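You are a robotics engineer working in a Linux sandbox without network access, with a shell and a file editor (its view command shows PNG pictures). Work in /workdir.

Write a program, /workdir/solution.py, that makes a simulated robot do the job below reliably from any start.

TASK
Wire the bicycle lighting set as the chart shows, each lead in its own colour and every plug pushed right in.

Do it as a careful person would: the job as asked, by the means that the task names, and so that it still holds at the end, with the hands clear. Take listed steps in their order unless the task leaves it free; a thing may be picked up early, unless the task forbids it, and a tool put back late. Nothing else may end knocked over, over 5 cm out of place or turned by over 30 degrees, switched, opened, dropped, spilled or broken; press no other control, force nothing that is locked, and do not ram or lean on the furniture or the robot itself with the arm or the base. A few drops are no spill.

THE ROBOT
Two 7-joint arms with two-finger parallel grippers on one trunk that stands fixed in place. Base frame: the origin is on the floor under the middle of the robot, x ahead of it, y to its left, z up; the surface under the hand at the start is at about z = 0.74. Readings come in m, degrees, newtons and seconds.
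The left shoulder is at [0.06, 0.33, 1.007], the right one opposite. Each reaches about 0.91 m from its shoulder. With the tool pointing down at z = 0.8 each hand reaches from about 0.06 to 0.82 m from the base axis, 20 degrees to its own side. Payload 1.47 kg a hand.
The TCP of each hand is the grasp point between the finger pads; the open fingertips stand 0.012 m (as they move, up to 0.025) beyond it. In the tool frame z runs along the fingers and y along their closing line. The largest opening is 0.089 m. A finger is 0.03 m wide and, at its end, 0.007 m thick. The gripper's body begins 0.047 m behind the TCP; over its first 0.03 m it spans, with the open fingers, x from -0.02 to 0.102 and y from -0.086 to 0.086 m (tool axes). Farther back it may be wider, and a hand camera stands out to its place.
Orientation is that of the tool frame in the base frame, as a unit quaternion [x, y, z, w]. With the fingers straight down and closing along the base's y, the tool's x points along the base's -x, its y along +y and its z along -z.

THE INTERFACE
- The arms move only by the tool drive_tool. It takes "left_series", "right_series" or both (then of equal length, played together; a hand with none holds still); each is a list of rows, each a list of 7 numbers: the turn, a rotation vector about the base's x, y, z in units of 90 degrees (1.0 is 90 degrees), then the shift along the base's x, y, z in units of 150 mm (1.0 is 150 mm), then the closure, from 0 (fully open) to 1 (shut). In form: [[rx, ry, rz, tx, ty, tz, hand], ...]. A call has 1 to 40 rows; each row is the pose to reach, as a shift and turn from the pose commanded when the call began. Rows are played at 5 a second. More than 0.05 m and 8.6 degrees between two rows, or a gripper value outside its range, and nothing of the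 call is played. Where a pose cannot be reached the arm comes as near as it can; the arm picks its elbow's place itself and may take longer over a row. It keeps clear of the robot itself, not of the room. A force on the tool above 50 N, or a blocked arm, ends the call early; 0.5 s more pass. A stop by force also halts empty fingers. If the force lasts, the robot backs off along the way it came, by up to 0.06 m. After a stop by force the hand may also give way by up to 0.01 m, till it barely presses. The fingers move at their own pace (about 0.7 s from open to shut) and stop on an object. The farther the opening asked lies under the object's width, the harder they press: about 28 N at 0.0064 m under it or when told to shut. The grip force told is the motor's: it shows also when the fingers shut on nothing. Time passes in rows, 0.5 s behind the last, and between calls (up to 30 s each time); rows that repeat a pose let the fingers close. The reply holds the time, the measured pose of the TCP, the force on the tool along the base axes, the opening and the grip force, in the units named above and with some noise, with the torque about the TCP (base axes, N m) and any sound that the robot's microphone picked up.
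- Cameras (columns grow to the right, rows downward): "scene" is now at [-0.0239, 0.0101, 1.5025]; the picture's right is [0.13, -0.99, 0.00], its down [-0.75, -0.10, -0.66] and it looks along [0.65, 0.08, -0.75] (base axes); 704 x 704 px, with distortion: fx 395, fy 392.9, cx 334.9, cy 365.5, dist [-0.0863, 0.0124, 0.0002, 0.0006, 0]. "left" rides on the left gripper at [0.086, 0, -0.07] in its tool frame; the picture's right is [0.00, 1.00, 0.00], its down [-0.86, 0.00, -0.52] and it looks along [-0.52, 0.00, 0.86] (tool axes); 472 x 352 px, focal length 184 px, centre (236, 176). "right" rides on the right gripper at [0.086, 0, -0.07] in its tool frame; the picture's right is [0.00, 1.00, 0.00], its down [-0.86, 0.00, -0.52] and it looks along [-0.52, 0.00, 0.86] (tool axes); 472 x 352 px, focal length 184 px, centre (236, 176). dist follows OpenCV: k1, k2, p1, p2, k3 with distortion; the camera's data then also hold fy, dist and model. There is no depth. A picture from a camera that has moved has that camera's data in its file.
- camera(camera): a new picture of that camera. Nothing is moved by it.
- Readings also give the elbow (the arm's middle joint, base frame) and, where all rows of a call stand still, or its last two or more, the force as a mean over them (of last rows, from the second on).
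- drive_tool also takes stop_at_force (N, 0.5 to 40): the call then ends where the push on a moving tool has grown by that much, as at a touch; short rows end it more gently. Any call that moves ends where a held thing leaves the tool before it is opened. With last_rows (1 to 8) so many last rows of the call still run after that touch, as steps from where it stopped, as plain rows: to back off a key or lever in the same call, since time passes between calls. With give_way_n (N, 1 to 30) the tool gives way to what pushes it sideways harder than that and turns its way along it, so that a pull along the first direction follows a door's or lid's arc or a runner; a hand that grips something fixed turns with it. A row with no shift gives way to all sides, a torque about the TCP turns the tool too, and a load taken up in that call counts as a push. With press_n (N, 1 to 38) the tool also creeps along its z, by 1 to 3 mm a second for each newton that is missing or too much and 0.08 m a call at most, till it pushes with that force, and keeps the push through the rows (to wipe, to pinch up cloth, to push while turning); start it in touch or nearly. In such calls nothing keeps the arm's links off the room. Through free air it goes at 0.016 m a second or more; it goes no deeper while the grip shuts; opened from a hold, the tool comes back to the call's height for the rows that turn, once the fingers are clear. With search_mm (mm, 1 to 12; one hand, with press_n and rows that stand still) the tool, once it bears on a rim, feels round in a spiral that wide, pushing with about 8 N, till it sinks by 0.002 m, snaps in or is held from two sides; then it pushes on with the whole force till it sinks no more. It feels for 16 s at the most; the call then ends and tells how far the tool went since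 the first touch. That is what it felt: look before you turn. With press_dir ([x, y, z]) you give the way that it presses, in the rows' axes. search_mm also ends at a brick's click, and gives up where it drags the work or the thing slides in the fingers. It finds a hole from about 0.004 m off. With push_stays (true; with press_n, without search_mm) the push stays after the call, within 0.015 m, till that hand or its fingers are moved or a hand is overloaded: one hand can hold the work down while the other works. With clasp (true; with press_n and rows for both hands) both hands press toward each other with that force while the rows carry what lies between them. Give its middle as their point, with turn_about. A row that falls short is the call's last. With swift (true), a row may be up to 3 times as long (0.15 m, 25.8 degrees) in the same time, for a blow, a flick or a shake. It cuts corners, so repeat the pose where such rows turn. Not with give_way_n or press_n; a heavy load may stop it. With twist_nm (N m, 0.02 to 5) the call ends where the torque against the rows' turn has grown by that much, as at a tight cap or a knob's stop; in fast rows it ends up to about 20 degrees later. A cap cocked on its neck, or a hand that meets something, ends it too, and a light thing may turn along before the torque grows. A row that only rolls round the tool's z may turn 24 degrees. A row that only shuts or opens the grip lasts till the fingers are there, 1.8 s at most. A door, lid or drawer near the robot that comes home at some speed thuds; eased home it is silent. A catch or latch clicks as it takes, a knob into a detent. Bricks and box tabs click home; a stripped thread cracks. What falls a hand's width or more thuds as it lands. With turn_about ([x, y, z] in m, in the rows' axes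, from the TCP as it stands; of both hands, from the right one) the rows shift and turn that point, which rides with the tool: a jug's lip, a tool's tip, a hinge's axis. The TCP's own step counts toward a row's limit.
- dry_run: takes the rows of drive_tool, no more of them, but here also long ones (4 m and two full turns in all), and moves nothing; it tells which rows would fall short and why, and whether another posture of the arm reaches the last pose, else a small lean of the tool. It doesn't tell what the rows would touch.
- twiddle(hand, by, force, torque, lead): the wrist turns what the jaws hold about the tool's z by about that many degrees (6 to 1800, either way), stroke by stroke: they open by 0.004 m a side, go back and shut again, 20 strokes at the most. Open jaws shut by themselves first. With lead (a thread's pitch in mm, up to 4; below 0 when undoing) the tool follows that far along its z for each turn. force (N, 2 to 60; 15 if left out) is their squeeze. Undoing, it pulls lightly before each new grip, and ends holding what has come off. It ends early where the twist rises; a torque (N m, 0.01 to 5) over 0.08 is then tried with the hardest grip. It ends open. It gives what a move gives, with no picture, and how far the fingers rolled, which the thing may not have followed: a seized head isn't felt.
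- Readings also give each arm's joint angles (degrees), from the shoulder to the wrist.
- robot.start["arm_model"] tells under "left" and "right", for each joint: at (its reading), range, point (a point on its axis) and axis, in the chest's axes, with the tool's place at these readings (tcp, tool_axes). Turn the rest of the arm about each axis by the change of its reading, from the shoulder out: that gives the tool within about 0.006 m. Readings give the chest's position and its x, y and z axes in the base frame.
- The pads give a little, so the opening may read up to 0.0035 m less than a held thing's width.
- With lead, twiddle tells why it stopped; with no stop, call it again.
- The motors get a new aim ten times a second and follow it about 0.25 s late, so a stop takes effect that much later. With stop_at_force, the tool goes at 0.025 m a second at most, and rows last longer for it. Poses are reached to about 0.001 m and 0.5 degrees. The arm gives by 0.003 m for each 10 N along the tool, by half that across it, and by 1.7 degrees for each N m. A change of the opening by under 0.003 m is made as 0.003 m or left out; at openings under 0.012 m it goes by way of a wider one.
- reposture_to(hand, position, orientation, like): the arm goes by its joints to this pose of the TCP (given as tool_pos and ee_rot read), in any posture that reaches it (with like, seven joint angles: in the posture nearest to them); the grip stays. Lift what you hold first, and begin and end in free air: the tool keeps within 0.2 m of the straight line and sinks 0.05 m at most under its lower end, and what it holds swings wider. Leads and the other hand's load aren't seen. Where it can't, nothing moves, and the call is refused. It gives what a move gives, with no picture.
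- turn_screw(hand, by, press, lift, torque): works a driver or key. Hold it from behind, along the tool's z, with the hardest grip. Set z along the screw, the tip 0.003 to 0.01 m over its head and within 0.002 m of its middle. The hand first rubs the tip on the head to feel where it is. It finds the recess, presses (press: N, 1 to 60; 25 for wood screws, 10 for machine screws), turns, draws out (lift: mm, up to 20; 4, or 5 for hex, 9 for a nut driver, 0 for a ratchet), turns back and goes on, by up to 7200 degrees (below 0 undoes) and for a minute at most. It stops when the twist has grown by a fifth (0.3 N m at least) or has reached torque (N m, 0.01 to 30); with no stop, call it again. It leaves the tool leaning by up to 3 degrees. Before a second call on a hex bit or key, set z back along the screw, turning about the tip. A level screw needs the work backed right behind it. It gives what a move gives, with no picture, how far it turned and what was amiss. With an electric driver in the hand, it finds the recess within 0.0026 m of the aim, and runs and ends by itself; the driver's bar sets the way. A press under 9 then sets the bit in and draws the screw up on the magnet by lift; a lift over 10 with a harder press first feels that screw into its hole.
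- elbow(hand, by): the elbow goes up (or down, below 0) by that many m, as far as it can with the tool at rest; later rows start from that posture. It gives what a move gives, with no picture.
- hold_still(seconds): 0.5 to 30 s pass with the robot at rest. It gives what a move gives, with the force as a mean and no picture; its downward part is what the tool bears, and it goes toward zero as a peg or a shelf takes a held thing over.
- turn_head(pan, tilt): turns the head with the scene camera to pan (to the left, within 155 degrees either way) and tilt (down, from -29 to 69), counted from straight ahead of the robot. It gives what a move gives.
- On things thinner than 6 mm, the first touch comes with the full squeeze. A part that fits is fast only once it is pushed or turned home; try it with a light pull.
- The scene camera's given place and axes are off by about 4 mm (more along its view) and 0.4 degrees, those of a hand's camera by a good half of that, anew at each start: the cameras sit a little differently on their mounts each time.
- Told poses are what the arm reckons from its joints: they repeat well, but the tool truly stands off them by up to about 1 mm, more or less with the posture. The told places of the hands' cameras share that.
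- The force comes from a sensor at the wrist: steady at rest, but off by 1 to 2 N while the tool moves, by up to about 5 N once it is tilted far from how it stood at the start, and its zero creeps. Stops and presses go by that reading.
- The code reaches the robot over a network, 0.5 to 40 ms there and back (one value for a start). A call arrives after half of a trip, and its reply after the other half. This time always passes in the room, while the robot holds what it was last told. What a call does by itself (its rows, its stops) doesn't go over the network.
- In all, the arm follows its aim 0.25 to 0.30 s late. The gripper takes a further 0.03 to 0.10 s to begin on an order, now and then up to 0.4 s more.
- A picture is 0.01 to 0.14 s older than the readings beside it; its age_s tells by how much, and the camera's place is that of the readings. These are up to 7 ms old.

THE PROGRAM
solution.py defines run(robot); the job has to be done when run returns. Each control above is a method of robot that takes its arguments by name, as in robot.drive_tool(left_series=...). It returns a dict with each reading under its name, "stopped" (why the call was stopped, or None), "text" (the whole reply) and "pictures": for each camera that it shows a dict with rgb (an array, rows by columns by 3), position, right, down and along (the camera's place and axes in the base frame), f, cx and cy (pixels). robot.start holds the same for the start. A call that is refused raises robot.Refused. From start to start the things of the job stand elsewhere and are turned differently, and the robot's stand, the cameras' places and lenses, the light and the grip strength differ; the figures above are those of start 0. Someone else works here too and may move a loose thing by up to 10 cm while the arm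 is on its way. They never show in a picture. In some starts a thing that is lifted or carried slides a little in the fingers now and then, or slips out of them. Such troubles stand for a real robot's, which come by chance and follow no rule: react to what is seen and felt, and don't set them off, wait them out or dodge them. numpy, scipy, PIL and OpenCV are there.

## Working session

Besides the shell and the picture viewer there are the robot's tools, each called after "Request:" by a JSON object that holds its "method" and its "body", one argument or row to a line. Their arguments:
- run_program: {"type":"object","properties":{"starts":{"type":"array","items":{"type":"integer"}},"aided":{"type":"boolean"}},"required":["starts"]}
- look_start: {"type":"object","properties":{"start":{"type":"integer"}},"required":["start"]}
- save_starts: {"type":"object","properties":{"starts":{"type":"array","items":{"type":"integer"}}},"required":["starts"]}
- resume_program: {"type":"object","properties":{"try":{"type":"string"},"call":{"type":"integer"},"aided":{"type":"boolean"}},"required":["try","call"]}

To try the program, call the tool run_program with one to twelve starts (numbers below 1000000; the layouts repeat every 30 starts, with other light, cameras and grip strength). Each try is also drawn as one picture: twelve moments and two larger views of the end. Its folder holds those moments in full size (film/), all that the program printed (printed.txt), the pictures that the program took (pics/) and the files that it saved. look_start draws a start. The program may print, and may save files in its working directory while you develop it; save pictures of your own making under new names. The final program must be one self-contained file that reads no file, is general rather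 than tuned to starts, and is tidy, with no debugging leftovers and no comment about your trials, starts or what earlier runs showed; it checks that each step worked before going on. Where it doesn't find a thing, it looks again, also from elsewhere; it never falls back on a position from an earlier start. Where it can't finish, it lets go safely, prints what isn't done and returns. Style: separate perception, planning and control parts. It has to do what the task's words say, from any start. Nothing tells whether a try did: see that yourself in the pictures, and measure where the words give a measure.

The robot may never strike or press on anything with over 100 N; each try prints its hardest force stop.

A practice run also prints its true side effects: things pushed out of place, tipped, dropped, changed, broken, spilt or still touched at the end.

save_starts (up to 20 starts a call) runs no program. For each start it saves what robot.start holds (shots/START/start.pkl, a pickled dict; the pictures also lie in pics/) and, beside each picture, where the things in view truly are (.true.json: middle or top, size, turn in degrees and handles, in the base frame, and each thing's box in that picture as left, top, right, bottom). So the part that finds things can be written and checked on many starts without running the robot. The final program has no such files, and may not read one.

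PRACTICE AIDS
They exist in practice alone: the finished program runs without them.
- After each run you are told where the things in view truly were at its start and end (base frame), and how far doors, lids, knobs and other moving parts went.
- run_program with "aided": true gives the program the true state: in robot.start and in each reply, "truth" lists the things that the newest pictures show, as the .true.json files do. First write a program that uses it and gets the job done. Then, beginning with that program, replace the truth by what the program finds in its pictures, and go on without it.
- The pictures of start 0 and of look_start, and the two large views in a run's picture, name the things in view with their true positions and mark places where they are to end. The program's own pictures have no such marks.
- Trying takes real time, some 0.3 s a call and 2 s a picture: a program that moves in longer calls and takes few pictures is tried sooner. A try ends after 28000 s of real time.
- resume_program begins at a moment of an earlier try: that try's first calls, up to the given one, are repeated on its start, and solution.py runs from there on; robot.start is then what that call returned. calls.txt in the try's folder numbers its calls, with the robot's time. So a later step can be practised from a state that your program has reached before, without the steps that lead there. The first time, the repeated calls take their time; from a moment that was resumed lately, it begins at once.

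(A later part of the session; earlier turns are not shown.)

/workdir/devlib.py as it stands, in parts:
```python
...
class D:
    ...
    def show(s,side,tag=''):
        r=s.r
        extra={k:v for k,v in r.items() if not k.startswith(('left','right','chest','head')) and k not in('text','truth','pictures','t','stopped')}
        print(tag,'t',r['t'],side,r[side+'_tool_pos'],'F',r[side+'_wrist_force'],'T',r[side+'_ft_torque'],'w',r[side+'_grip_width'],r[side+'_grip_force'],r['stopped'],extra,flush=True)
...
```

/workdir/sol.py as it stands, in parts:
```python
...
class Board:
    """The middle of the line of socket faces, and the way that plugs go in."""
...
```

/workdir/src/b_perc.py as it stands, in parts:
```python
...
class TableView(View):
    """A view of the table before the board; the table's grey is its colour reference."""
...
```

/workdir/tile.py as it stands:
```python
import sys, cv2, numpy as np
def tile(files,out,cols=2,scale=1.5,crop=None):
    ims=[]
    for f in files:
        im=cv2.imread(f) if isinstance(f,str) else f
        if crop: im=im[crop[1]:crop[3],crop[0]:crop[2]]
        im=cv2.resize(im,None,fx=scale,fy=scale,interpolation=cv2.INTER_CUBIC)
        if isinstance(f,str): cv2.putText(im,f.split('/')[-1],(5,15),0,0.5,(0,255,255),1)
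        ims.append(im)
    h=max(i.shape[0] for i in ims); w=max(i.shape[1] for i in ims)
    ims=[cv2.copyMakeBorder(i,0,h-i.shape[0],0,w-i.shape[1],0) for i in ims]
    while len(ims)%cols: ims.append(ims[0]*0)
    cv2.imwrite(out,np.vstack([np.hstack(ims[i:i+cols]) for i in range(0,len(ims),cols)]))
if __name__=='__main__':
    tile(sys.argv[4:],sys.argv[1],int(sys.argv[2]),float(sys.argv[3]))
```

Request:
{"method": "run_program", "body": {
  "starts": [0,12,22,3],
  "aided": true
}}

```text
start 0: the program ran to its end; ended at 1701 s after 1099 calls; force stops 1, the hardest at 58 N; side effects: none; picture: runs/008_start0/film.png
truly, at the start (base frame, m): red lead middle [0.422, 0.095, 0.744]; red plug middle [0.532, 0.159, 0.746], turned -74.0 degrees; red plug middle [0.551, 0.096, 0.746], turned -77.0 degrees; green lead middle [0.417, -0.306, 0.743]; green plug middle [0.529, -0.244, 0.746], turned -76.0 degrees; green plug middle [0.545, -0.308, 0.746], turned -76.0 degrees; white lead middle [0.371, 0.432, 0.743]; white plug middle [0.499, 0.432, 0.746], turned -105.0 degrees; white plug middle [0.482, 0.368, 0.746], turned -105.0 degrees; yellow lead middle [0.373, 0.048, 0.743]; yellow plug middle [0.498, 0.021, 0.747], turned -114.0 degrees; yellow plug middle [0.469, -0.037, 0.746], turned -115.0 degrees; blue lead middle [0.325, 0.304, 0.743]; blue plug middle [0.447, 0.266, 0.746], turned -122.0 degrees; blue plug middle [0.412, 0.21, 0.746], turned -122.0 degrees; orange lead middle [0.431, -0.051, 0.744]
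truly, at the end (base frame, m): red lead middle [0.445, 0.336, 0.751]; red plug middle [0.595, 0.4, 0.78], turned -90.0 degrees; red plug middle [0.521, 0.207, 0.746], turned -124.0 degrees; green lead middle [0.424, -0.162, 0.744]; green plug middle [0.518, -0.031, 0.746], turned -62.0 degrees; green plug middle [0.546, -0.302, 0.746], turned -130.0 degrees; white lead middle [0.371, 0.432, 0.743]; white plug middle [0.499, 0.432, 0.746], turned -105.0 degrees; white plug middle [0.482, 0.368, 0.746], turned -105.0 degrees; yellow lead middle [0.473, -0.054, 0.758]; yellow plug middle [0.595, -0.001, 0.78], turned -90.0 degrees; yellow plug middle [0.595, -0.11, 0.78], turned -90.0 degrees; blue lead middle [0.325, 0.304, 0.743]; blue plug middle [0.447, 0.266, 0.746], turned -122.0 degrees; blue plug middle [0.412, 0.21, 0.746], turned -122.0 degrees; orange lead middle [0.492, -0.158, 0.759]
n: the right hand didn't get through (None)
#428 trying again: the red plug isn't between the fingers
#456 trying again: the red plug isn't between the fingers
#484 trying again: the red plug isn't between the fingers
#489 trying again: it found no way there; nothing moved
#503 trying again: the blue plug isn't between the fingers
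#518 trying again: the blue plug isn't between the fingers
#533 trying again: the white plug isn't between the fingers
#548 trying again: the white plug isn't between the fingers
#563 trying again: the white plug isn't between the fingers
#580 trying again: the green plug has moved
#587 trying again: the green plug isn't where it was seen
#594 trying again: the green plug isn't where it was seen
#622 trying again: the red plug isn't between the fingers
#650 trying again: the red plug isn't between the fingers
#678 trying again: the red plug isn't between the fingers
#683 trying again: it found no way there; nothing moved
#687 trying again: it found no way there; nothing moved
#701 trying again: the blue plug isn't between the fingers
#716 trying again: the white plug isn't between the fingers
#731 trying again: the white plug isn't between the fingers
#746 trying again: the white plug isn't between the fingers
#763 trying again: the green plug has moved
#780 trying again: the green plug has moved
#787 trying again: the green plug isn't where it was seen
#815 trying again: the red plug isn't between the fingers
#843 trying again: the red plug isn't between the fingers
#871 trying again: the red plug isn't between the fingers
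#886 trying again: the blue plug isn't between the fingers
#891 trying again: it found no way there; nothing moved
#895 trying again: it found no way there; nothing moved
#909 trying again: the white plug isn't between the fingers
#924 trying again: the white plug isn't between the fingers
#939 trying again: the white plug isn't between the fingers
#946 trying again: the green plug isn't where it was seen
#963 trying again: the green plug has moved
#980 trying again: the green plug has moved
#1008 trying again: the red plug isn't between the fingers
#1036 trying again: the red plug isn't between the fingers
#1064 trying again: the red plug isn't between the fingers
#1079 trying again: the blue plug isn't between the fingers
#1094 trying again: the blue plug isn't between the fingers
#1099 trying again: it found no way there; nothing moved
#1099 not done: red, white, green, blue
calls 1099 real 1726 sim 1701.0

start 12: the program ran to its end; ended at 854 s after 521 calls; force stops 1, the hardest at 80 N; side effects: none; picture: runs/008_start12/film.png
truly, at the start (base frame, m): red lead middle [0.499, 0.048, 0.747]; red plug middle [0.601, 0.122, 0.746], turned -66.0 degrees; red plug middle [0.628, 0.062, 0.746], turned -66.0 degrees; green lead middle [0.436, -0.336, 0.743]; green plug middle [0.564, -0.341, 0.746], turned -107.0 degrees; green plug middle [0.545, -0.404, 0.746], turned -107.0 degrees; white lead middle [0.476, 0.384, 0.743]; white plug middle [0.595, 0.431, 0.746], turned -83.0 degrees; white plug middle [0.603, 0.366, 0.746], turned -83.0 degrees; yellow lead middle [0.521, -0.011, 0.743]; yellow plug middle [0.645, -0.045, 0.746], turned -120.0 degrees; yellow plug middle [0.612, -0.102, 0.746], turned -120.0 degrees; blue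 lead middle [0.405, 0.16, 0.742]; blue plug middle [0.533, 0.156, 0.746], turned -107.0 degrees; blue plug middle [0.514, 0.092, 0.746], turned -107.0 degrees; orange lead middle [0.521, -0.198, 0.743]
truly, at the end (base frame, m): red lead middle [0.616, 0.162, 0.756]; red plug middle [0.655, -0.041, 0.753], turned 47.0 degrees; red plug middle [0.695, 0.35, 0.78], turned 91.0 degrees; green lead middle [0.582, 0.137, 0.76]; green plug middle [0.695, 0.255, 0.779], turned -90.0 degrees; green plug middle [0.695, 0.017, 0.779], turned -90.0 degrees; white lead middle [0.573, 0.103, 0.757]; white plug middle [0.695, 0.16, 0.779], turned -90.0 degrees; white plug middle [0.695, 0.051, 0.779], turned -90.0 degrees; yellow lead middle [0.582, -0.07, 0.756]; yellow plug middle [0.695, -0.051, 0.78], turned -90.0 degrees; yellow plug middle [0.694, -0.159, 0.78], turned -91.0 degrees; blue lead middle [0.628, -0.099, 0.764]; blue plug middle [0.687, -0.079, 0.749], turned 53.0 degrees; blue plug middle [0.695, -0.255, 0.779], turned 90.0 degrees; orange lead middle [0.57, -0.251, 0.749]
blue plug as it lies
#400 trying again: the fingers didn't shut on the green plug alone
#483 trying again: no arm can take the red plug as it lies
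#484 trying again: no arm can take the red plug as it lies
#485 trying again: no arm can take the red plug as it lies
#486 trying again: no arm can take the blue plug as it lies
#487 trying again: no arm can take the blue plug as it lies
#488 trying again: no arm can take the blue plug as it lies
#489 trying again: no arm can take the orange plug as it lies
#490 trying again: no arm can take the orange plug as it lies
#491 trying again: no arm can take the orange plug as it lies
#492 trying again: no arm can take the red plug as it lies
#493 trying again: no arm can take the red plug as it lies
#494 trying again: no arm can take the red plug as it lies
#495 trying again: no arm can take the blue plug as it lies
#496 trying again: no arm can take the blue plug as it lies
#497 trying again: no arm can take the blue plug as it lies
#498 trying again: no arm can take the orange plug as it lies
#499 trying again: no arm can take the orange plug as it lies
#500 trying again: no arm can take the orange plug as it lies
#501 trying again: no arm can take the red plug as it lies
#502 trying again: no arm can take the red plug as it lies
#503 trying again: no arm can take the red plug as it lies
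#504 trying again: no arm can take the blue plug as it lies
#505 trying again: no arm can take the blue plug as it lies
#506 trying again: no arm can take the blue plug as it lies
#507 trying again: no arm can take the orange plug as it lies
#508 trying again: no arm can take the orange plug as it lies
#509 trying again: no arm can take the orange plug as it lies
#510 trying again: no arm can take the red plug as it lies
#511 trying again: no arm can take the red plug as it lies
#512 trying again: no arm can take the red plug as it lies
#513 trying again: no arm can take the blue plug as it lies
#514 trying again: no arm can take the blue plug as it lies
#515 trying again: no arm can take the blue plug as it lies
#516 trying again: no arm can take the orange plug as it lies
#517 trying again: no arm can take the orange plug as it lies
#518 trying again: no arm can take the orange plug as it lies
#519 trying again: no arm can take the red plug as it lies
#520 trying again: no arm can take the red plug as it lies
#521 trying again: no arm can take the red plug as it lies
#521 not done: red, blue, orange
calls 521 real 1551 sim 817.8

start 22: the program ran to its end; ended at 1243 s after 801 calls; force stops 0; side effects: none; picture: runs/008_start22/film.png
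truly, at the start (base frame, m): red lead middle [0.448, -0.005, 0.744]; red plug middle [0.575, 0.004, 0.746], turned -99.0 degrees; red plug middle [0.564, -0.061, 0.746], turned -99.0 degrees; green lead middle [0.428, -0.457, 0.743]; green plug middle [0.556, -0.47, 0.746], turned -110.0 degrees; green plug middle [0.533, -0.532, 0.746], turned -110.0 degrees; white lead middle [0.387, 0.313, 0.743]; white plug middle [0.515, 0.299, 0.746], turned -111.0 degrees; white plug middle [0.491, 0.237, 0.746], turned -111.0 degrees; yellow lead middle [0.426, -0.166, 0.743]; yellow plug middle [0.542, -0.112, 0.746], turned -80.0 degrees; yellow plug middle [0.554, -0.177, 0.746], turned -80.0 degrees; blue lead middle [0.418, 0.051, 0.743]; blue plug middle [0.534, 0.107, 0.746], turned -79.0 degrees; blue plug middle [0.546, 0.042, 0.747], turned -79.0 degrees; orange lead middle [0.473, -0.342, 0.743]
truly, at the end (base frame, m): red lead middle [0.596, 0.073, 0.767]; red plug middle [0.645, 0.249, 0.78], turned 91.0 degrees; red plug middle [0.645, -0.015, 0.78], turned -5.0 degrees; green lead middle [0.532, 0.035, 0.759]; green plug middle [0.645, 0.155, 0.78], turned -89.0 degrees; green plug middle [0.645, -0.083, 0.779], turned -91.0 degrees; white lead middle [0.387, 0.313, 0.743]; white plug middle [0.515, 0.299, 0.746], turned -111.0 degrees; white plug middle [0.491, 0.237, 0.746], turned -111.0 degrees; yellow lead middle [0.525, -0.189, 0.755]; yellow plug middle [0.645, -0.151, 0.779], turned -90.0 degrees; yellow plug middle [0.645, -0.26, 0.779], turned -90.0 degrees; blue lead middle [0.576, -0.181, 0.77]; blue plug middle [0.645, -0.117, 0.78], turned -90.0 degrees; blue plug middle [0.644, -0.354, 0.78], turned -93.0 degrees; orange lead middle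 [0.537, -0.318, 0.758]
the fingers
#416 trying again: the white plug isn't between the fingers
#421 trying again: it found no way there; nothing moved
#425 trying again: it found no way there; nothing moved
#439 trying again: the white plug isn't between the fingers
#454 trying again: the white plug isn't between the fingers
#459 trying again: it found no way there; nothing moved
#463 trying again: it found no way there; nothing moved
#477 trying again: the white plug isn't between the fingers
#492 trying again: the white plug isn't between the fingers
#497 trying again: it found no way there; nothing moved
#501 trying again: it found no way there; nothing moved
#515 trying again: the white plug isn't between the fingers
#530 trying again: the white plug isn't between the fingers
#535 trying again: it found no way there; nothing moved
#539 trying again: it found no way there; nothing moved
#553 trying again: the white plug isn't between the fingers
#568 trying again: the white plug isn't between the fingers
#573 trying again: it found no way there; nothing moved
#577 trying again: it found no way there; nothing moved
#591 trying again: the white plug isn't between the fingers
#606 trying again: the white plug isn't between the fingers
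#611 trying again: it found no way there; nothing moved
#615 trying again: it found no way there; nothing moved
#629 trying again: the white plug isn't between the fingers
#644 trying again: the white plug isn't between the fingers
#649 trying again: it found no way there; nothing moved
#653 trying again: it found no way there; nothing moved
#667 trying again: the white plug isn't between the fingers
#682 trying again: the white plug isn't between the fingers
#687 trying again: it found no way there; nothing moved
#691 trying again: it found no way there; nothing moved
#705 trying again: the white plug isn't between the fingers
#720 trying again: the white plug isn't between the fingers
#725 trying again: it found no way there; nothing moved
#729 trying again: it found no way there; nothing moved
#743 trying again: the white plug isn't between the fingers
#758 trying again: the white plug isn't between the fingers
#763 trying again: it found no way there; nothing moved
#767 trying again: it found no way there; nothing moved
#781 trying again: the white plug isn't between the fingers
#796 trying again: the white plug isn't between the fingers
#801 trying again: it found no way there; nothing moved
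#801 not done: white
calls 801 real 1467 sim 1242.9

start 3: the program ran to its end; ended at 773 s after 431 calls; force stops 1, the hardest at 76 N; side effects: blue lead is still touched; picture: runs/008_start3/film.png
truly, at the start (base frame, m): red lead middle [0.434, -0.004, 0.743]; red plug middle [0.547, 0.026, 0.746], turned -75.0 degrees; red plug middle [0.565, -0.038, 0.746], turned -75.0 degrees; green lead middle [0.416, -0.475, 0.743]; green plug middle [0.531, -0.419, 0.746], turned -79.0 degrees; green plug middle [0.544, -0.483, 0.746], turned -79.0 degrees; white lead middle [0.445, 0.389, 0.743]; white plug middle [0.572, 0.372, 0.746], turned -112.0 degrees; white plug middle [0.547, 0.311, 0.746], turned -112.0 degrees; yellow lead middle [0.35, -0.08, 0.743]; yellow plug middle [0.478, -0.069, 0.746], turned -100.0 degrees; yellow plug middle [0.466, -0.134, 0.746], turned -100.0 degrees; blue lead middle [0.431, 0.171, 0.743]; blue plug middle [0.557, 0.147, 0.746], turned -115.0 degrees; blue plug middle [0.529, 0.088, 0.746], turned -115.0 degrees; orange lead middle [0.41, -0.321, 0.743]
truly, at the end (base frame, m): red lead middle [0.492, 0.163, 0.754]; red plug middle [0.594, 0.3, 0.78], turned -91.0 degrees; red plug middle [0.595, 0.035, 0.779], turned -90.0 degrees; green lead middle [0.482, 0.08, 0.76]; green plug middle [0.594, -0.033, 0.779], turned 90.0 degrees; green plug middle [0.595, 0.205, 0.78], turned 90.0 degrees; white lead middle [0.445, 0.389, 0.743]; white plug middle [0.572, 0.372, 0.746], turned -112.0 degrees; white plug middle [0.547, 0.311, 0.746], turned -112.0 degrees; yellow lead middle [0.473, -0.152, 0.757]; yellow plug middle [0.595, -0.101, 0.779], turned -90.0 degrees; yellow plug middle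 [0.595, -0.21, 0.78], turned -90.0 degrees; blue lead middle [0.561, -0.146, 0.851]; blue plug middle [0.594, -0.067, 0.782], turned -90.0 degrees; blue plug middle [0.593, -0.304, 0.781], turned -94.0 degrees; orange lead middle [0.452, -0.282, 0.755]
#95 trying again: the left hand didn't get through (None)
#101 trying again: the left hand didn't get through (None)
#137 trying again: the left hand didn't get through (None)
#269 trying again: the white plug isn't between the fingers
#284 trying again: the white plug isn't between the fingers
#287 trying again: no arm can take the white plug as it lies
#376 trying again: the green plug didn't go in
#426 trying again: the left hand didn't get through (stopped in row 5 (left hand): the force on the tool changed by as much as was asked; the commanded pose now lies on the row's line, as far along as the tool got)
#431 stopped: the left arm was stopped (stopped (left hand): the force on the tool passed its limit at 76 N (the readings are from after the stop); the commanded pose is now the measured one)
#431 not done: white, orange
calls 431 real 1295 sim 772.9
```

```bash
cd /workdir; grep -n -B6 -A3 "passed its limit" runs/008_start{0,12,3}/dbg.txt | cut -c1-260 | sed 's/runs.008_//'; grep -h TRUTH runs/008_start0/dbg.txt | cut -c1-220 | head -16
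```

```text
start0/dbg.txt-353-push_home [, right, (594.2,133.7,780.0 y0.1 p0.0)] -> False 
start0/dbg.txt-354-  #236 t360 drive r  p [592.7, 133.9, 803.4] F [18.5, 10.2, -7.5] w 13.3 J [26, 58, 28, -123]  
start0/dbg.txt-355-  #237 t362 drive r  p [571.7, 134.2, 804.2] F [0.0, 0.1, -0.5] w 13.3 J [26, 56, 29, -122]  
start0/dbg.txt-356-  #238 t363 drive r  p [581.9, 133.7, 803.5] F [-0.2, 0.2, -0.5] w 13.3 J [26, 57, 28, -123]  
start0/dbg.txt-357-  #239 t379 drive r {'press_n': 10, 'search_mm': 6} p [593.4, 134.3, 805.4] F [-2.1, -0.8, 0.8] w 12.7 J [28, 64, 29, -129]  stopped in row 8 (right hand): it sank and bears again, or is held from two sides; the commanded pose is no
start0/dbg.txt-358-  #240 t382 drive r {'press_n': 32} p [595.6, 135.1, 805.8] F [-27.0, -12.2, 8.6] w 13.3 J [31, 68, 28, -131]  
start0/dbg.txt:359:  #241 t383 drive r {'press_n': 38} p [595.6, 135.2, 805.8] F [-6.2, -4.4, 2.6] w 13.3 J [31, 68, 28, -130]  stopped in row 3 (right hand): the force on the tool passed its limit at 58 N (the readings are from after the stop); the c
start0/dbg.txt-360-  #242 t385 drive r  p [595.6, 135.2, 805.7] F [-0.6, -2.6, 1.1] w 13.3 J [31, 68, 28, -130]  
start0/dbg.txt-361-push_home [, right, (594.2,133.7,780.0 y0.1 p0.0)] -> False 
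start0/dbg.txt-362-  #243 t386 drive r  p [582.8, 135.9, 804.4] F [-0.1, 0.4, -0.7] w 12.7 J [28, 63, 30, -129]  
--
start12/dbg.txt-615-measure_plug [[V391, V394, V396], green, (563.7,-340.8,746.5 y-19.0 p0.0)] -> (563.9,-340.0,746.5 y-16.4 p0.0) TRUTH err [-0.3  0.9  0.5] yaw -17.0 tilt 90 z 0.746
start12/dbg.txt-616-cords_beside [[V391, V394, V396], (563.9,-340.0,746.5 y-16.4 p0.0)] -> arr(151,) 29.9...............3333443444554554556...............9999999................
start12/dbg.txt-617-way_in [Board(709.6,0.8,0.04), (563.9,-340.0,746.5 y-16.4 p0.0), arr(151,), False] -> [(558.1,-338.3,770.6 y-16.4 p6.0)] 
start12/dbg.txt-618-  #397 t661 drive r  p [558.1, -337.5, 790.2] F [-0.3, -0.4, -0.5] w 24.0 J [-20, 19, 19, -152]  
start12/dbg.txt-619-  #398 t663 drive r {'stop_at_force': 6} p [558.6, -338.8, 771.3] F [-0.2, -0.2, -0.1] w 24.0 J [-19, 22, 18, -151]  
start12/dbg.txt-620-  #399 cam right
start12/dbg.txt:621:  #400 t665 drive r  p [561.4, -338.9, 777.2] F [2.2, -0.3, 4.9] w 3.2 J [-19, 22, 18, -151]  stopped in row 2 (right hand): the force on the tool passed its limit at 80 N (the readings are from after the stop); the commanded pose 
start12/dbg.txt-622->>> trying again: the fingers didn't shut on the green plug alone
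start12/dbg.txt-623-let_go []
start12/dbg.txt-624-  #401 t666 drive r {'stop_at_force': 4} p [561.7, -338.5, 777.2] F [0.8, 0.1, 5.4] w 3.2 J [-19, 22, 18, -151]  
--
start3/dbg.txt-648->>> trying again: the left hand didn't get through (stopped in row 5 (left hand): the force on the tool changed by as much as was asked; the commanded pose now lies on the row's line, as far along as the tool got)
start3/dbg.txt-649-let_go []
start3/dbg.txt-650-  #427 t767 drive l {'stop_at_force': 4} p [519.8, -157.8, 776.7] F [-0.3, 0.7, 1.0] w 13.9 J [31, 52, 24, -116]  
start3/dbg.txt-651-  #428 t768 drive l  p [519.5, -157.8, 776.5] F [-0.5, 0.2, 0.4] w 21.1 J [31, 52, 24, -116]  
start3/dbg.txt-652-  #429 t770 drive l  p [519.7, -157.8, 836.5] F [-0.1, 0.3, 0.0] w 21.1 J [31, 48, 26, -117]  
start3/dbg.txt-653-  #430 t772 drive l  p [521.0, -152.0, 916.9] F [2.9, 4.5, -15.8] w 20.7 J [31, 43, 27, -120]  
start3/dbg.txt:654:  #431 t773 repos l {'like': [-80.0, -6.0, 45.0, 124.0, 1.0, 55.0, -151.0]} p [578.9, -50.6, 903.2] F [2.9, 3.0, 0.2] w 19.7 J [18, 40, 28, -122]  stopped (left hand): the force on the tool passed its limit at 76 N (the readings are
start3/dbg.txt:655:>>> stopped: the left arm was stopped (stopped (left hand): the force on the tool passed its limit at 76 N (the readings are from after the stop); the commanded pose is now the measured one)
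start3/dbg.txt-656-let_go []
start3/dbg.txt-657->>> not done: white, orange
measure_plug [[V96, V99, V101], yellow, (451.7,-98.6,746.5 y-51.5 p0.0)] -> (451.5,-98.4,746.5 y-51.1 p0.0) TRUTH err [ 0.8 -1.3  0.5] yaw -50.0 tilt 90 z 0.746
measure_plug [[V125, V128, V130], yellow, (515.4,41.9,746.5 y1.2 p0.0)] -> (515.9,41.9,746.5 y1.2 p0.0) TRUTH err [ 0.9  0.9 -0.5] yaw 0.0 tilt 88 z 0.747
measure_plug [[V153, V156, V158], blue, (411.3,208.6,746.5 y-33.5 p0.0)] -> (411.6,209.0,746.5 y-33.1 p0.0) TRUTH err [ 0.2 -1.1  0.5] yaw -32.0 tilt 90 z 0.746
measure_plug [[V168, V171, V173], blue, (411.4,208.8,746.5 y-33.5 p0.0)] -> (411.9,209.0,746.5 y-32.5 p0.0) TRUTH err [ 0.5 -0.9  0.5] yaw -32.0 tilt 90 z 0.746
measure_plug [[V187, V190, V192], red, (532.9,158.9,746.5 y27.8 p0.0)] -> (532.9,158.9,746.5 y27.8 p0.0) TRUTH err [1.3 0.4 0.5] yaw 27.0 tilt 90 z 0.746
measure_plug [[V215, V218, V220], red, (496.6,5.7,746.5 y-85.2 p0.0)] -> (497.4,6.7,750.4 y-84.0 p-10.6) TRUTH err [ 1.3 -0.7 -0.4] yaw -88.0 tilt 83 z 0.751
measure_plug [[V267, V270, V272], red, (520.7,208.4,746.5 y-32.2 p0.0)] -> (520.7,208.4,746.5 y-31.8 p0.0) TRUTH err [-0.5  0.2  0.5] yaw -32.0 tilt 90 z 0.746
measure_plug [[V295, V298, V300], red, (520.5,208.1,746.5 y-32.8 p0.0)] -> (520.5,208.1,746.5 y-32.3 p0.0) TRUTH err [-0.5 -0.2  0.5] yaw -32.0 tilt 90 z 0.746
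measure_plug [[V310, V313, V315], white, (482.3,368.6,746.5 y-15.8 p0.0)] -> (482.3,368.6,746.5 y-15.3 p0.0) TRUTH err [0.1 0.6 0.5] yaw -15.0 tilt 90 z 0.746
measure_plug [[V325, V328, V330], white, (482.5,368.4,746.5 y-15.8 p0.0)] -> (482.5,368.7,746.5 y-15.2 p0.0) TRUTH err [0.3 0.8 0.5] yaw -15.0 tilt 90 z 0.746
measure_plug [[V340, V343, V345], white, (499.1,431.9,746.5 y-14.5 p0.0)] -> (499.3,432.4,746.5 y-13.9 p0.0) TRUTH err [0.2 0.5 0.5] yaw -15.0 tilt 90 z 0.746
measure_plug [[V355, V358, V360], green, (526.5,-244.8,746.5 y15.0 p0.0)] -> (526.7,-244.6,746.5 y15.0 p0.0) TRUTH err [-2.3 -0.   0.5] yaw 14.0 tilt 90 z 0.746
measure_plug [[V375, V378, V380], green, (544.8,-303.3,746.5 y-41.0 p0.0)] -> (544.8,-303.3,746.5 y-41.0 p0.0) TRUTH err [-0.  -1.8  0.5] yaw -40.0 tilt 90 z 0.746
measure_plug [[V394, V397, V399], green, (544.6,-303.6,746.5 y-41.0 p0.0)] -> (545.0,-303.7,746.5 y-40.6 p0.0) TRUTH err [ 0.4 -2.   0.5] yaw -40.0 tilt 90 z 0.746
measure_plug [[V420, V423, V425], red, (521.0,208.1,746.5 y-34.0 p0.0)] -> (520.8,208.3,746.5 y-34.0 p0.0) TRUTH err [-0.9  1.   0.5] yaw -33.0 tilt 90 z 0.746
measure_plug [[V448, V451, V453], red, (521.2,208.4,746.5 y-34.0 p0.0)] -> (521.2,208.2,746.5 y-34.0 p0.0) TRUTH err [-0.5  1.1  0.5] yaw -33.0 tilt 90 z 0.746
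```

View /workdir/runs/008_start3/film.png

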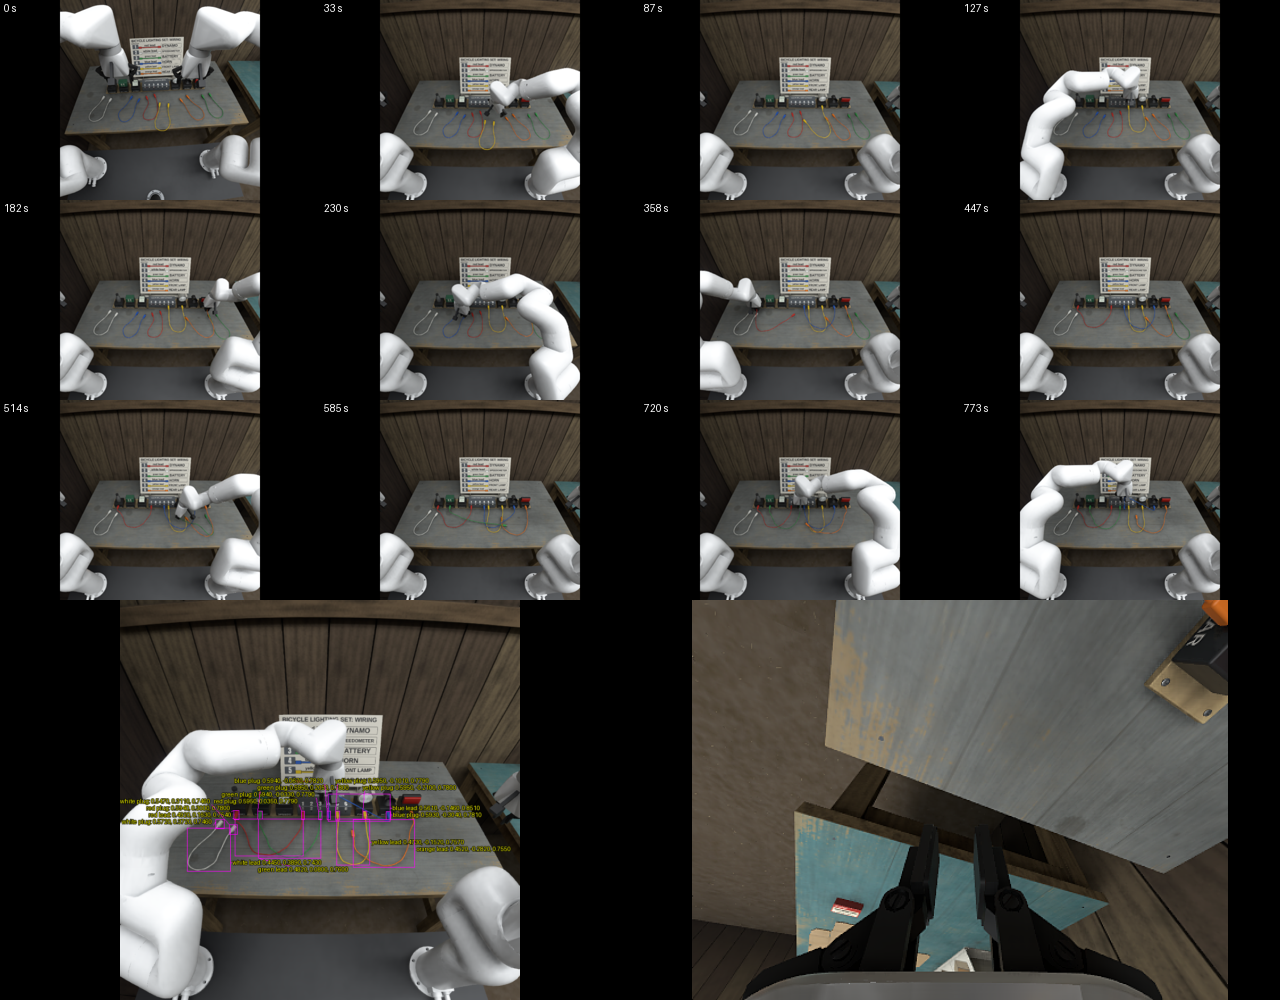

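```bash
cd /workdir && cat > show.py <<'EOF'
import sys,glob
from tile import tile
# show.py run:call,call run:call ... [-c cols] [-s scale] [-x crop]
a=sys.argv[1:]; o={'-c':'4','-s':'1','-x':''}
for k in o:
    if k in a: i=a.index(k); o[k]=a[i+1]; del a[i:i+2]
fs=[]
for x in a:
    r,cs=x.split(':'); r=r.replace('_','_start')
    allp=sorted(glob.glob(f'runs/{r}/pics/*.png'),key=lambda f:int(f.split('/')[-1].split('_')[0]))
    for c in cs.split(','):
        lo,hi=(c.split('-')*2)[:2]
        fs+=[f for f in allp if int(lo)<=int(f.split('/')[-1].split('_')[0])<=int(hi) and ('-' not in c or 'scene' not in f)]
tile(fs,'v/a.png',int(o['-c']),float(o['-s']),[int(v) for v in o['-x'].split(',')] if o['-x'] else None); print(len(fs))
EOF
grep -n ">>>" runs/008_start0/dbg.txt | head -24 | cut -c1-150;  grep -n ">>>" runs/008_start12/dbg.txt | sed -n 7,40p | cut -c1-150; sed -n '/move_plug.*blue/,/>>>/p' runs/008_start0/dbg.txt | head -30 | cut -c1-230; python show.py 008_0:153-162,310-319 008_12:391-400
```

```text
35:>>> chart: 1 - red - DYNAMO
36:>>> chart: 2 - white - SPEEDOMETER
37:>>> chart: 3 - green - BATTERY
38:>>> chart: 4 - blue - HORN
39:>>> chart: 5 - yellow - FRONT LAMP
40:>>> chart: 6 - orange - REAR LAMP
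81:>>> orange plug is in
125:>>> orange plug is in
168:>>> yellow plug is in
210:>>> yellow plug is in
235:>>> trying again: the blue plug isn't between the fingers
261:>>> trying again: the blue plug isn't between the fingers
272:>>> trying again: it found no way there; nothing moved
314:>>> red plug is in
369:>>> trying again: the red plug didn't go in
412:>>> trying again: the red plug isn't between the fingers
455:>>> trying again: the red plug isn't between the fingers
481:>>> trying again: the white plug isn't between the fingers
507:>>> trying again: the white plug isn't between the fingers
533:>>> trying again: the white plug isn't between the fingers
585:>>> trying again: the green plug has moved
598:>>> trying again: the green plug isn't where it was seen
622:>>> trying again: the right hand didn't get through (None)
665:>>> trying again: the red plug isn't between the fingers
81:>>> yellow plug is in
124:>>> yellow plug is in
166:>>> orange plug is in
190:>>> trying again: the right hand didn't get through (stopped in row 14 (right hand): the force on the tool changed by as much as was asked; the co
216:>>> trying again: the right hand didn't get through (stopped in row 5 (right hand): the force on the tool changed by as much as was asked; the com
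241:>>> trying again: the right hand didn't get through (stopped in row 13 (right hand): the force on the tool changed by as much as was asked; the co
299:>>> trying again: the blue plug didn't go in
343:>>> red plug is in
368:>>> trying again: the red plug isn't between the fingers
425:>>> trying again: the red plug isn't between the fingers
451:>>> trying again: the red plug isn't between the fingers
496:>>> blue plug is in
504:>>> trying again: no arm can take the blue plug as it lies
511:>>> trying again: no arm can take the blue plug as it lies
553:>>> white plug is in
596:>>> white plug is in
622:>>> trying again: the fingers didn't shut on the green plug alone
700:>>> green plug is in
742:>>> green plug is in
750:>>> trying again: no arm can take the red plug as it lies
757:>>> trying again: no arm can take the red plug as it lies
764:>>> trying again: no arm can take the red plug as it lies
771:>>> trying again: no arm can take the blue plug as it lies
778:>>> trying again: no arm can take the blue plug as it lies
785:>>> trying again: no arm can take the blue plug as it lies
792:>>> trying again: no arm can take the orange plug as it lies
799:>>> trying again: no arm can take the orange plug as it lies
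806:>>> trying again: no arm can take the orange plug as it lies
813:>>> trying again: no arm can take the red plug as it lies
820:>>> trying again: no arm can take the red plug as it lies
827:>>> trying again: no arm can take the red plug as it lies
834:>>> trying again: no arm can take the blue plug as it lies
841:>>> trying again: no arm can take the blue plug as it lies
848:>>> trying again: no arm can take the blue plug as it lies
move_plug [, blue, (409.2,211.7,746.5 y-32.2 p0.0), 10]
moves [, (409.2,211.7,746.5 y-32.2 p0.0), 10, V149, None] -> [Move(right0 direct), Move(right0 (439.4,169.7,746.5 y0.1 p0.0)), Move(left1 (389.4,169.7,746.5 y-49.9 p0.0)), Move(left0 back (409.4,211.7,746.5 y-32.2 p0.0)), Move(rig
  #150 t229 drive r  p [439.7, -600.2, 960.6] F [0.1, 0.3, -0.5] w 23.9 J [-73, -5, 38, -150]  
  #151 t232 repos r {'like': [40.0, 39.0, 20.0, 70.0, -13.0, 73.0, -88.0]} p [450.8, 186.2, 930.2] F [0.0, 0.2, -0.3] w 23.9 J [40, 40, 21, -88]  
  #152 t233 drive r  p [450.3, 184.7, 852.4] F [0.0, -0.1, -0.5] w 23.9 J [39, 43, 20, -87]  
  #153 cam right
sight [, right, blue, (409.2,211.7,746.5 y-32.2 p0.0)] -> [V153, (411.3,208.6,746.5 y-33.5 p0.0)] 
  #154 dry []
pick [, right, blue, (411.3,208.6,746.5 y-33.5 p0.0), V153, False]
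  #155 t235 drive r  p [443.0, 240.8, 827.5] F [0.1, 0.0, -0.5] w 23.9 J [49, 54, 16, -80]  
  #156 cam right
  #157 t236 drive r  p [394.7, 166.7, 828.0] F [0.1, 0.3, -0.3] w 23.9 J [43, 35, 18, -76]  
  #158 cam right
measure_plug [[V153, V156, V158], blue, (411.3,208.6,746.5 y-33.5 p0.0)] -> (411.6,209.0,746.5 y-33.1 p0.0) TRUTH err [ 0.2 -1.1  0.5] yaw -32.0 tilt 90 z 0.746
cords_beside [[V153, V156, V158], (411.6,209.0,746.5 y-33.1 p0.0)] -> arr(151,) ............................................................................
way_in [Board(609.3,48.7,0.06), (411.6,209.0,746.5 y-33.1 p0.0), arr(151,), False] -> [(406.5,212.3,767.7 y-33.1 p6.0)] 
  #159 t238 drive r  p [406.1, 212.5, 787.1] F [-0.2, 0.2, -0.4] w 23.9 J [47, 47, 17, -75]  
  #160 t240 drive r {'stop_at_force': 6} p [406.3, 211.9, 768.4] F [-0.1, 0.0, -0.5] w 23.9 J [47, 49, 17, -75]  
  #161 cam right
>>> trying again: the blue plug isn't between the fingers
move_plug [, blue, (409.2,211.5,746.5 y-32.8 p0.0), 10]
moves [, (409.2,211.5,746.5 y-32.8 p0.0), 10, V164, None] -> [Move(right0 direct), Move(right0 (439.4,169.7,746.5 y0.1 p0.0)), Move(left1 (389.4,169.7,746.5 y-49.9 p0.0)), Move(left0 back (409.4,211.5,746.5 y-32.8 p0.0)), Move(rig
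  #165 t248 drive r  p [440.0, -600.3, 960.1] F [-0.1, 0.4, -0.2] w 23.9 J [-76, -5, 41, -151]  
  #166 t250 repos r {'like': [40.0, 39.0, 20.0, 70.0, -13.0, 73.0, -88.0]} p [449.9, 185.0, 930.0] F [-0.3, 0.2, -0.6] w 23.9 J [39, 39, 21, -87]  
  #167 t252 drive r  p [450.8, 185.0, 852.7] F [-0.1, 0.2, -0.4] w 23.9 J [39, 43, 21, -86]  
  #168 cam right
sight [, right, blue, (409.2,211.5,746.5 y-32.8 p0.0)] -> [V168, (411.4,208.8,746.5 y-33.5 p0.0)] 
  #169 dry []
pick [, right, blue, (411.4,208.8,746.5 y-33.5 p0.0), V168, False]
  #170 t254 drive r  p [443.7, 241.0, 827.8] F [0.2, 0.2, -0.4] w 23.9 J [49, 55, 17, -80]  
8
```

View /workdir/v/a.png

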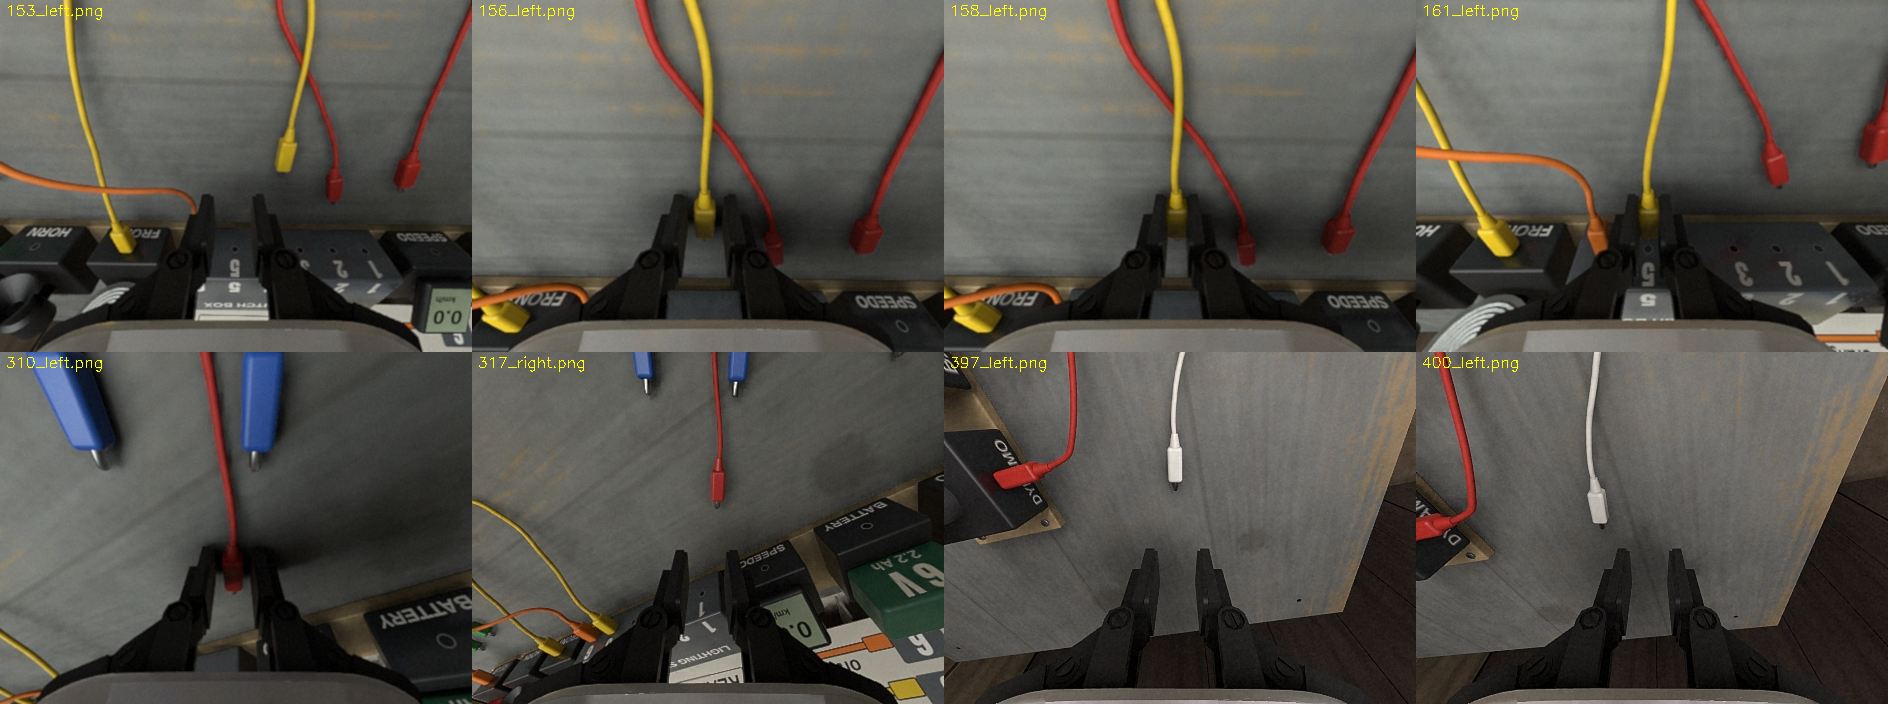

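```bash
cd /workdir && cat > devio.py <<'EOF'
import glob,pickle,re,cv2,numpy as np
def files(r):
    r=r if 'start' in r else r.replace('_','_start')
    allp=[f for f in sorted(glob.glob(f'runs/{r}/pics/*.png'),key=lambda f:int(f.split('/')[-1].split('_')[0])) if not f.split('/')[-1].startswith('000_')]
    ns=[int(m) for m in re.findall(r'#(\d+) cam ',open(f'runs/{r}/dbg.txt').read())]
    return dict(zip(ns,allp))
class Run:
    def __init__(s,r):
        s.f=files(r); s.dir='runs/'+(r if 'start' in r else r.replace('_','_start')); s.L=pickle.load(open(s.dir+'/log.pkl','rb')); s.P={p[0]:p for p in s.L['pics']}
    def view(s,n):
        import sol
        _,c,p,r,T=s.P[n]; b,cor=s.L['cal'][c]; v=sol.TableView(dict(p,rgb=cv2.imread(s.f[n])[...,::-1].copy()),sol.Board(*b),cor); v.board=sol.Board(*b); v.truth=T; v.read=r; v.side=c; v.n=n
        return v
EOF
cat > show.py <<'EOF'
import sys,cv2
from tile import tile
from devio import files
a=sys.argv[1:]; o={'-c':'4','-s':'1','-x':''}
for k in o:
    if k in a: i=a.index(k); o[k]=a[i+1]; del a[i:i+2]
ims=[]
for x in a:
    r,cs=x.split(':'); F=files(r)
    for c in cs.split(','):
        lo,hi=(c.split('-')*2)[:2]
        for n,f in F.items():
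            if int(lo)<=n<=int(hi) and ('-' not in c or 'scene' not in f):
                im=cv2.imread(f)
                if 'scene' in f: im=cv2.resize(im[270:550,120:580],(472,352),interpolation=cv2.INTER_CUBIC)
                if o['-x']: x0,y0,x1,y1=[int(v) for v in o['-x'].split(',')]; im=im[y0:y1,x0:x1]
                im=cv2.resize(im,None,fx=float(o['-s']),fy=float(o['-s']),interpolation=cv2.INTER_CUBIC)
                cv2.putText(im,f'{r}:{n}',(3,13),0,0.45,(0,255,255),1); ims.append(im)
tile(ims,'v/a.png',int(o['-c']),1); print(len(ims))
EOF
python show.py 008_0:161,318,383,386 008_12:391-400;  sed -n '343,352p;556,622p' runs/008_start0/dbg.txt | cut -c1-200 | grep -v "cam \|^moves"
```

```text
7
  #226 t344 drive r {'stop_at_force': 5} p [573.8, 133.9, 802.7] F [-0.1, 0.1, -0.5] w 13.3 J [26, 56, 29, -121]  
  #228 t346 drive r  p [582.0, 133.2, 803.9] F [-0.1, 0.3, -0.4] w 13.3 J [26, 57, 28, -122]  
  #229 t347 drive r  p [581.8, 133.8, 804.2] F [-0.1, 0.3, -0.4] w 13.3 J [26, 57, 29, -123]  
  #230 t349 drive r {'press_n': 10} p [589.7, 134.5, 803.8] F [-10.3, -4.9, 3.6] w 13.3 J [27, 59, 29, -124]  
  #231 t352 drive r {'press_n': 32} p [593.9, 134.9, 804.4] F [-32.3, -14.6, 11.7] w 13.3 J [28, 62, 29, -126]  
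  #232 t356 drive r {'press_n': 38} p [594.1, 135.0, 804.5] F [-38.5, -17.9, 13.8] w 13.3 J [28, 62, 29, -126]  
  #233 t357 drive r  p [593.5, 134.8, 804.0] F [-14.8, -7.4, 5.8] w 13.3 J [28, 60, 28, -125]  
  #234 t358 drive r  p [593.4, 134.6, 803.8] F [-5.8, -2.7, 2.1] w 13.3 J [27, 60, 28, -125]  
  #235 t359 drive r  p [593.3, 134.5, 803.7] F [-2.5, -0.7, 0.6] w 13.3 J [27, 59, 28, -124]  
  #361 t588 drive r  p [520.8, -245.9, 787.0] F [-0.3, 0.4, -0.1] w 23.9 J [131, -28, -122, -154]  
  #362 t590 drive r {'stop_at_force': 6} p [520.2, -246.2, 767.7] F [-0.2, 0.2, -0.2] w 23.9 J [133, -31, -125, -151]  
  #364 t591 drive r  p [520.2, -246.2, 767.8] F [-0.3, 0.4, -0.2] w 12.7 J [133, -31, -125, -151]  
put_down [, right, (514.6,-30.2,746.5 y0.1 p0.0)]
carry Grip(3.7,-21.8,p-6.0) (508.6,-30.2,779.8 y0.1 p6.0)
  #365 t606 drive r {'stop_at_force': 5} p [508.5, -30.8, 780.1] F [-0.3, 0.1, 0.0] w 12.7 J [164, -42, -124, -110]  
  #366 t608 drive r {'stop_at_force': 4} p [509.3, -30.0, 769.2] F [0.0, -0.3, 1.8] w 12.7 J [165, -44, -126, -109]  
  #367 t609 drive r  p [509.6, -30.3, 768.8] F [0.6, -0.9, 2.0] w 20.8 J [165, -44, -126, -109]  
  #368 t610 drive r  p [508.5, -29.6, 828.7] F [-0.4, 0.6, -0.5] w 20.8 J [160, -38, -119, -113]  
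  #369 t612 drive r  p [509.0, -29.9, 929.7] F [-0.2, 0.6, -0.3] w 20.8 J [153, -30, -108, -120]  
  #370 t618 repos r {'like': [-80.0, -5.0, 45.0, 124.0, 1.0, 55.0, -151.0]} p [440.3, -600.0, 959.7] F [-0.3, 0.4, -0.5] w 20.8 J [-75, -5, 40, -150]  
loose_plugs [] -> {red:[(520.0,209.0,746.5 y-33.2 p0.0)], white:[(497.2,434.5,746.5 y-13.2 p0.0), (480.5,370.0,746.5 y-15.8 p0.0)], green:[(546.9,-307.7,746.5 y-38.5 p0.0)], blue:[(445.1,267.9,746.5 y
lead_order [Board(609.5,49.9,0.06), {red:[3, 0], white:[4, 2], green:[5, 1], blue:[6, 10], yellow:[7, 9], orange:[8, 11]}, {red:[(520.0,209.0,746.5 y-33.2 p0.0)], white:[(497.2,434.5,746.5 y-13.2 p0.0
move_plug [, green, (546.9,-307.7,746.5 y-38.5 p0.0), 5]
  #372 t620 drive r  p [440.1, -600.0, 959.6] F [-0.4, 0.4, -0.2] w 23.9 J [-75, -5, 40, -150]  
  #373 t622 repos r {'like': [-22.0, -6.0, 20.0, 129.0, 2.0, 56.0, -144.0]} p [488.5, -338.0, 930.0] F [-0.8, 0.1, -0.2] w 23.9 J [-23, -6, 21, -144]  
  #374 t623 drive r  p [537.5, -338.5, 852.3] F [-0.6, 0.3, -0.4] w 23.9 J [-21, 11, 21, -138]  
sight [, right, green, (546.9,-307.7,746.5 y-38.5 p0.0)] -> [V375, (544.8,-303.3,746.5 y-41.0 p0.0)] 
  #376 dry []
pick [, right, green, (544.8,-303.3,746.5 y-41.0 p0.0), V375, False]
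  #377 t625 drive r  p [540.0, -274.9, 827.4] F [-0.3, 0.2, -0.4] w 23.9 J [-13, 13, 21, -120]  
  #379 t627 drive r  p [521.9, -342.9, 828.7] F [-0.2, 0.3, -0.4] w 23.9 J [-19, 9, 19, -130]  
measure_plug [[V375, V378, V380], green, (544.8,-303.3,746.5 y-41.0 p0.0)] -> (544.8,-303.3,746.5 y-41.0 p0.0) TRUTH err [-0.  -1.8  0.5] yaw -40.0 tilt 90 z 0.746
>>> trying again: the green plug has moved
let_go []
  #381 t629 drive r  p [492.6, -343.2, 929.9] F [-0.3, 0.3, -0.2] w 23.9 J [-20, -8, 19, -139]  
  #382 t631 repos r {'like': [-80.0, -5.0, 45.0, 124.0, 1.0, 55.0, -151.0]} p [439.9, -600.5, 960.1] F [-0.6, 0.5, -0.7] w 23.9 J [-74, -5, 39, -150]  
loose_plugs [] -> {red:[(519.8,209.1,746.5 y-33.5 p0.0)], white:[(497.4,434.5,746.5 y-13.2 p0.0), (480.5,370.0,746.5 y-15.2 p0.0)], green:[(546.7,-307.5,746.5 y-38.5 p0.0), (513.8,-26.2,746.5 y38.0 p0
lead_order [Board(609.5,49.9,0.06), {red:[3, 0], white:[4, 2], green:[5, 1], blue:[6, 10], yellow:[7, 9], orange:[8, 11]}, {red:[(519.8,209.1,746.5 y-33.5 p0.0)], white:[(497.4,434.5,746.5 y-13.2 p0.0
move_plug [, green, (513.8,-26.2,746.5 y38.0 p0.0), 1]
  #384 t633 drive l  p [439.9, 599.8, 959.9] F [-0.3, 0.3, 0.0] w 23.9 J [-76, -5, 41, -150]  
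  #385 t636 repos l {'like': [19.0, 16.0, 20.0, 104.0, -6.0, 61.0, -101.0]} p [489.5, 3.5, 929.5] F [0.0, 0.3, 0.1] w 23.9 J [19, 16, 20, -100]  
  #386 t638 drive l  p [537.9, 4.5, 852.9] F [-0.3, 0.3, 0.2] w 23.9 J [19, 28, 18, -101]  
>>> trying again: the green plug isn't where it was seen
let_go []
  #388 t639 drive l  p [489.2, 3.9, 930.4] F [-0.3, 0.1, 0.1] w 23.9 J [19, 16, 21, -100]  
  #389 t642 repos l {'like': [-80.0, -5.0, 45.0, 124.0, 1.0, 55.0, -151.0]} p [439.6, 600.0, 959.7] F [-0.2, 0.2, 0.1] w 23.9 J [-71, -5, 36, -150]  
loose_plugs [] -> {red:[(520.2,209.0,746.5 y-31.8 p0.0)], white:[(497.0,434.6,746.5 y-13.2 p0.0), (480.6,370.1,746.5 y-15.5 p0.0)], green:[(546.9,-307.5,746.5 y-38.0 p0.0)], blue:[(409.4,211.4,746.5 y
lead_order [Board(609.5,49.9,0.06), {red:[3, 0], white:[4, 2], green:[5, 1], blue:[6, 10], yellow:[7, 9], orange:[8, 11]}, {red:[(520.2,209.0,746.5 y-31.8 p0.0)], white:[(497.0,434.6,746.5 y-13.2 p0.0
move_plug [, green, (546.9,-307.5,746.5 y-38.0 p0.0), 5]
  #391 t644 drive r  p [440.2, -599.8, 960.1] F [-0.1, 0.6, -0.5] w 23.9 J [-74, -5, 39, -150]  
  #392 t646 repos r {'like': [-21.0, -5.0, 20.0, 129.0, 2.0, 56.0, -145.0]} p [489.1, -337.5, 929.6] F [-0.6, 0.3, -0.4] w 23.9 J [-21, -6, 19, -145]  
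  #393 t648 drive r  p [537.4, -337.4, 852.7] F [-0.5, 0.2, -0.5] w 23.9 J [-20, 11, 19, -139]  
sight [, right, green, (546.9,-307.5,746.5 y-38.0 p0.0)] -> [V394, (544.6,-303.6,746.5 y-41.0 p0.0)] 
  #395 dry []
pick [, right, green, (544.6,-303.6,746.5 y-41.0 p0.0), V394, False]
  #396 t649 drive r  p [540.2, -275.8, 828.3] F [-0.7, 0.1, -0.7] w 23.9 J [-12, 13, 20, -120]  
  #398 t651 drive r  p [521.4, -343.6, 827.7] F [-0.6, 0.3, -0.5] w 23.9 J [-18, 9, 17, -131]  
measure_plug [[V394, V397, V399], green, (544.6,-303.6,746.5 y-41.0 p0.0)] -> (545.0,-303.7,746.5 y-40.6 p0.0) TRUTH err [ 0.4 -2.   0.5] yaw -40.0 tilt 90 z 0.746
cords_beside [[V394, V397, V399], (545.0,-303.7,746.5 y-40.6 p0.0)] -> arr(151,) .......................................999999999............................
way_in [Board(609.3,48.7,0.06), (545.0,-303.7,746.5 y-40.6 p0.0), arr(151,), False] -> [(540.4,-299.7,770.6 y-40.6 p6.0)] 
  #400 t653 drive r  p [544.1, -297.8, 796.4] F [0.0, 1.6, 8.5] w 24.8 J [-12, 17, 17, -120]  
>>> trying again: the right hand didn't get through (None)
```

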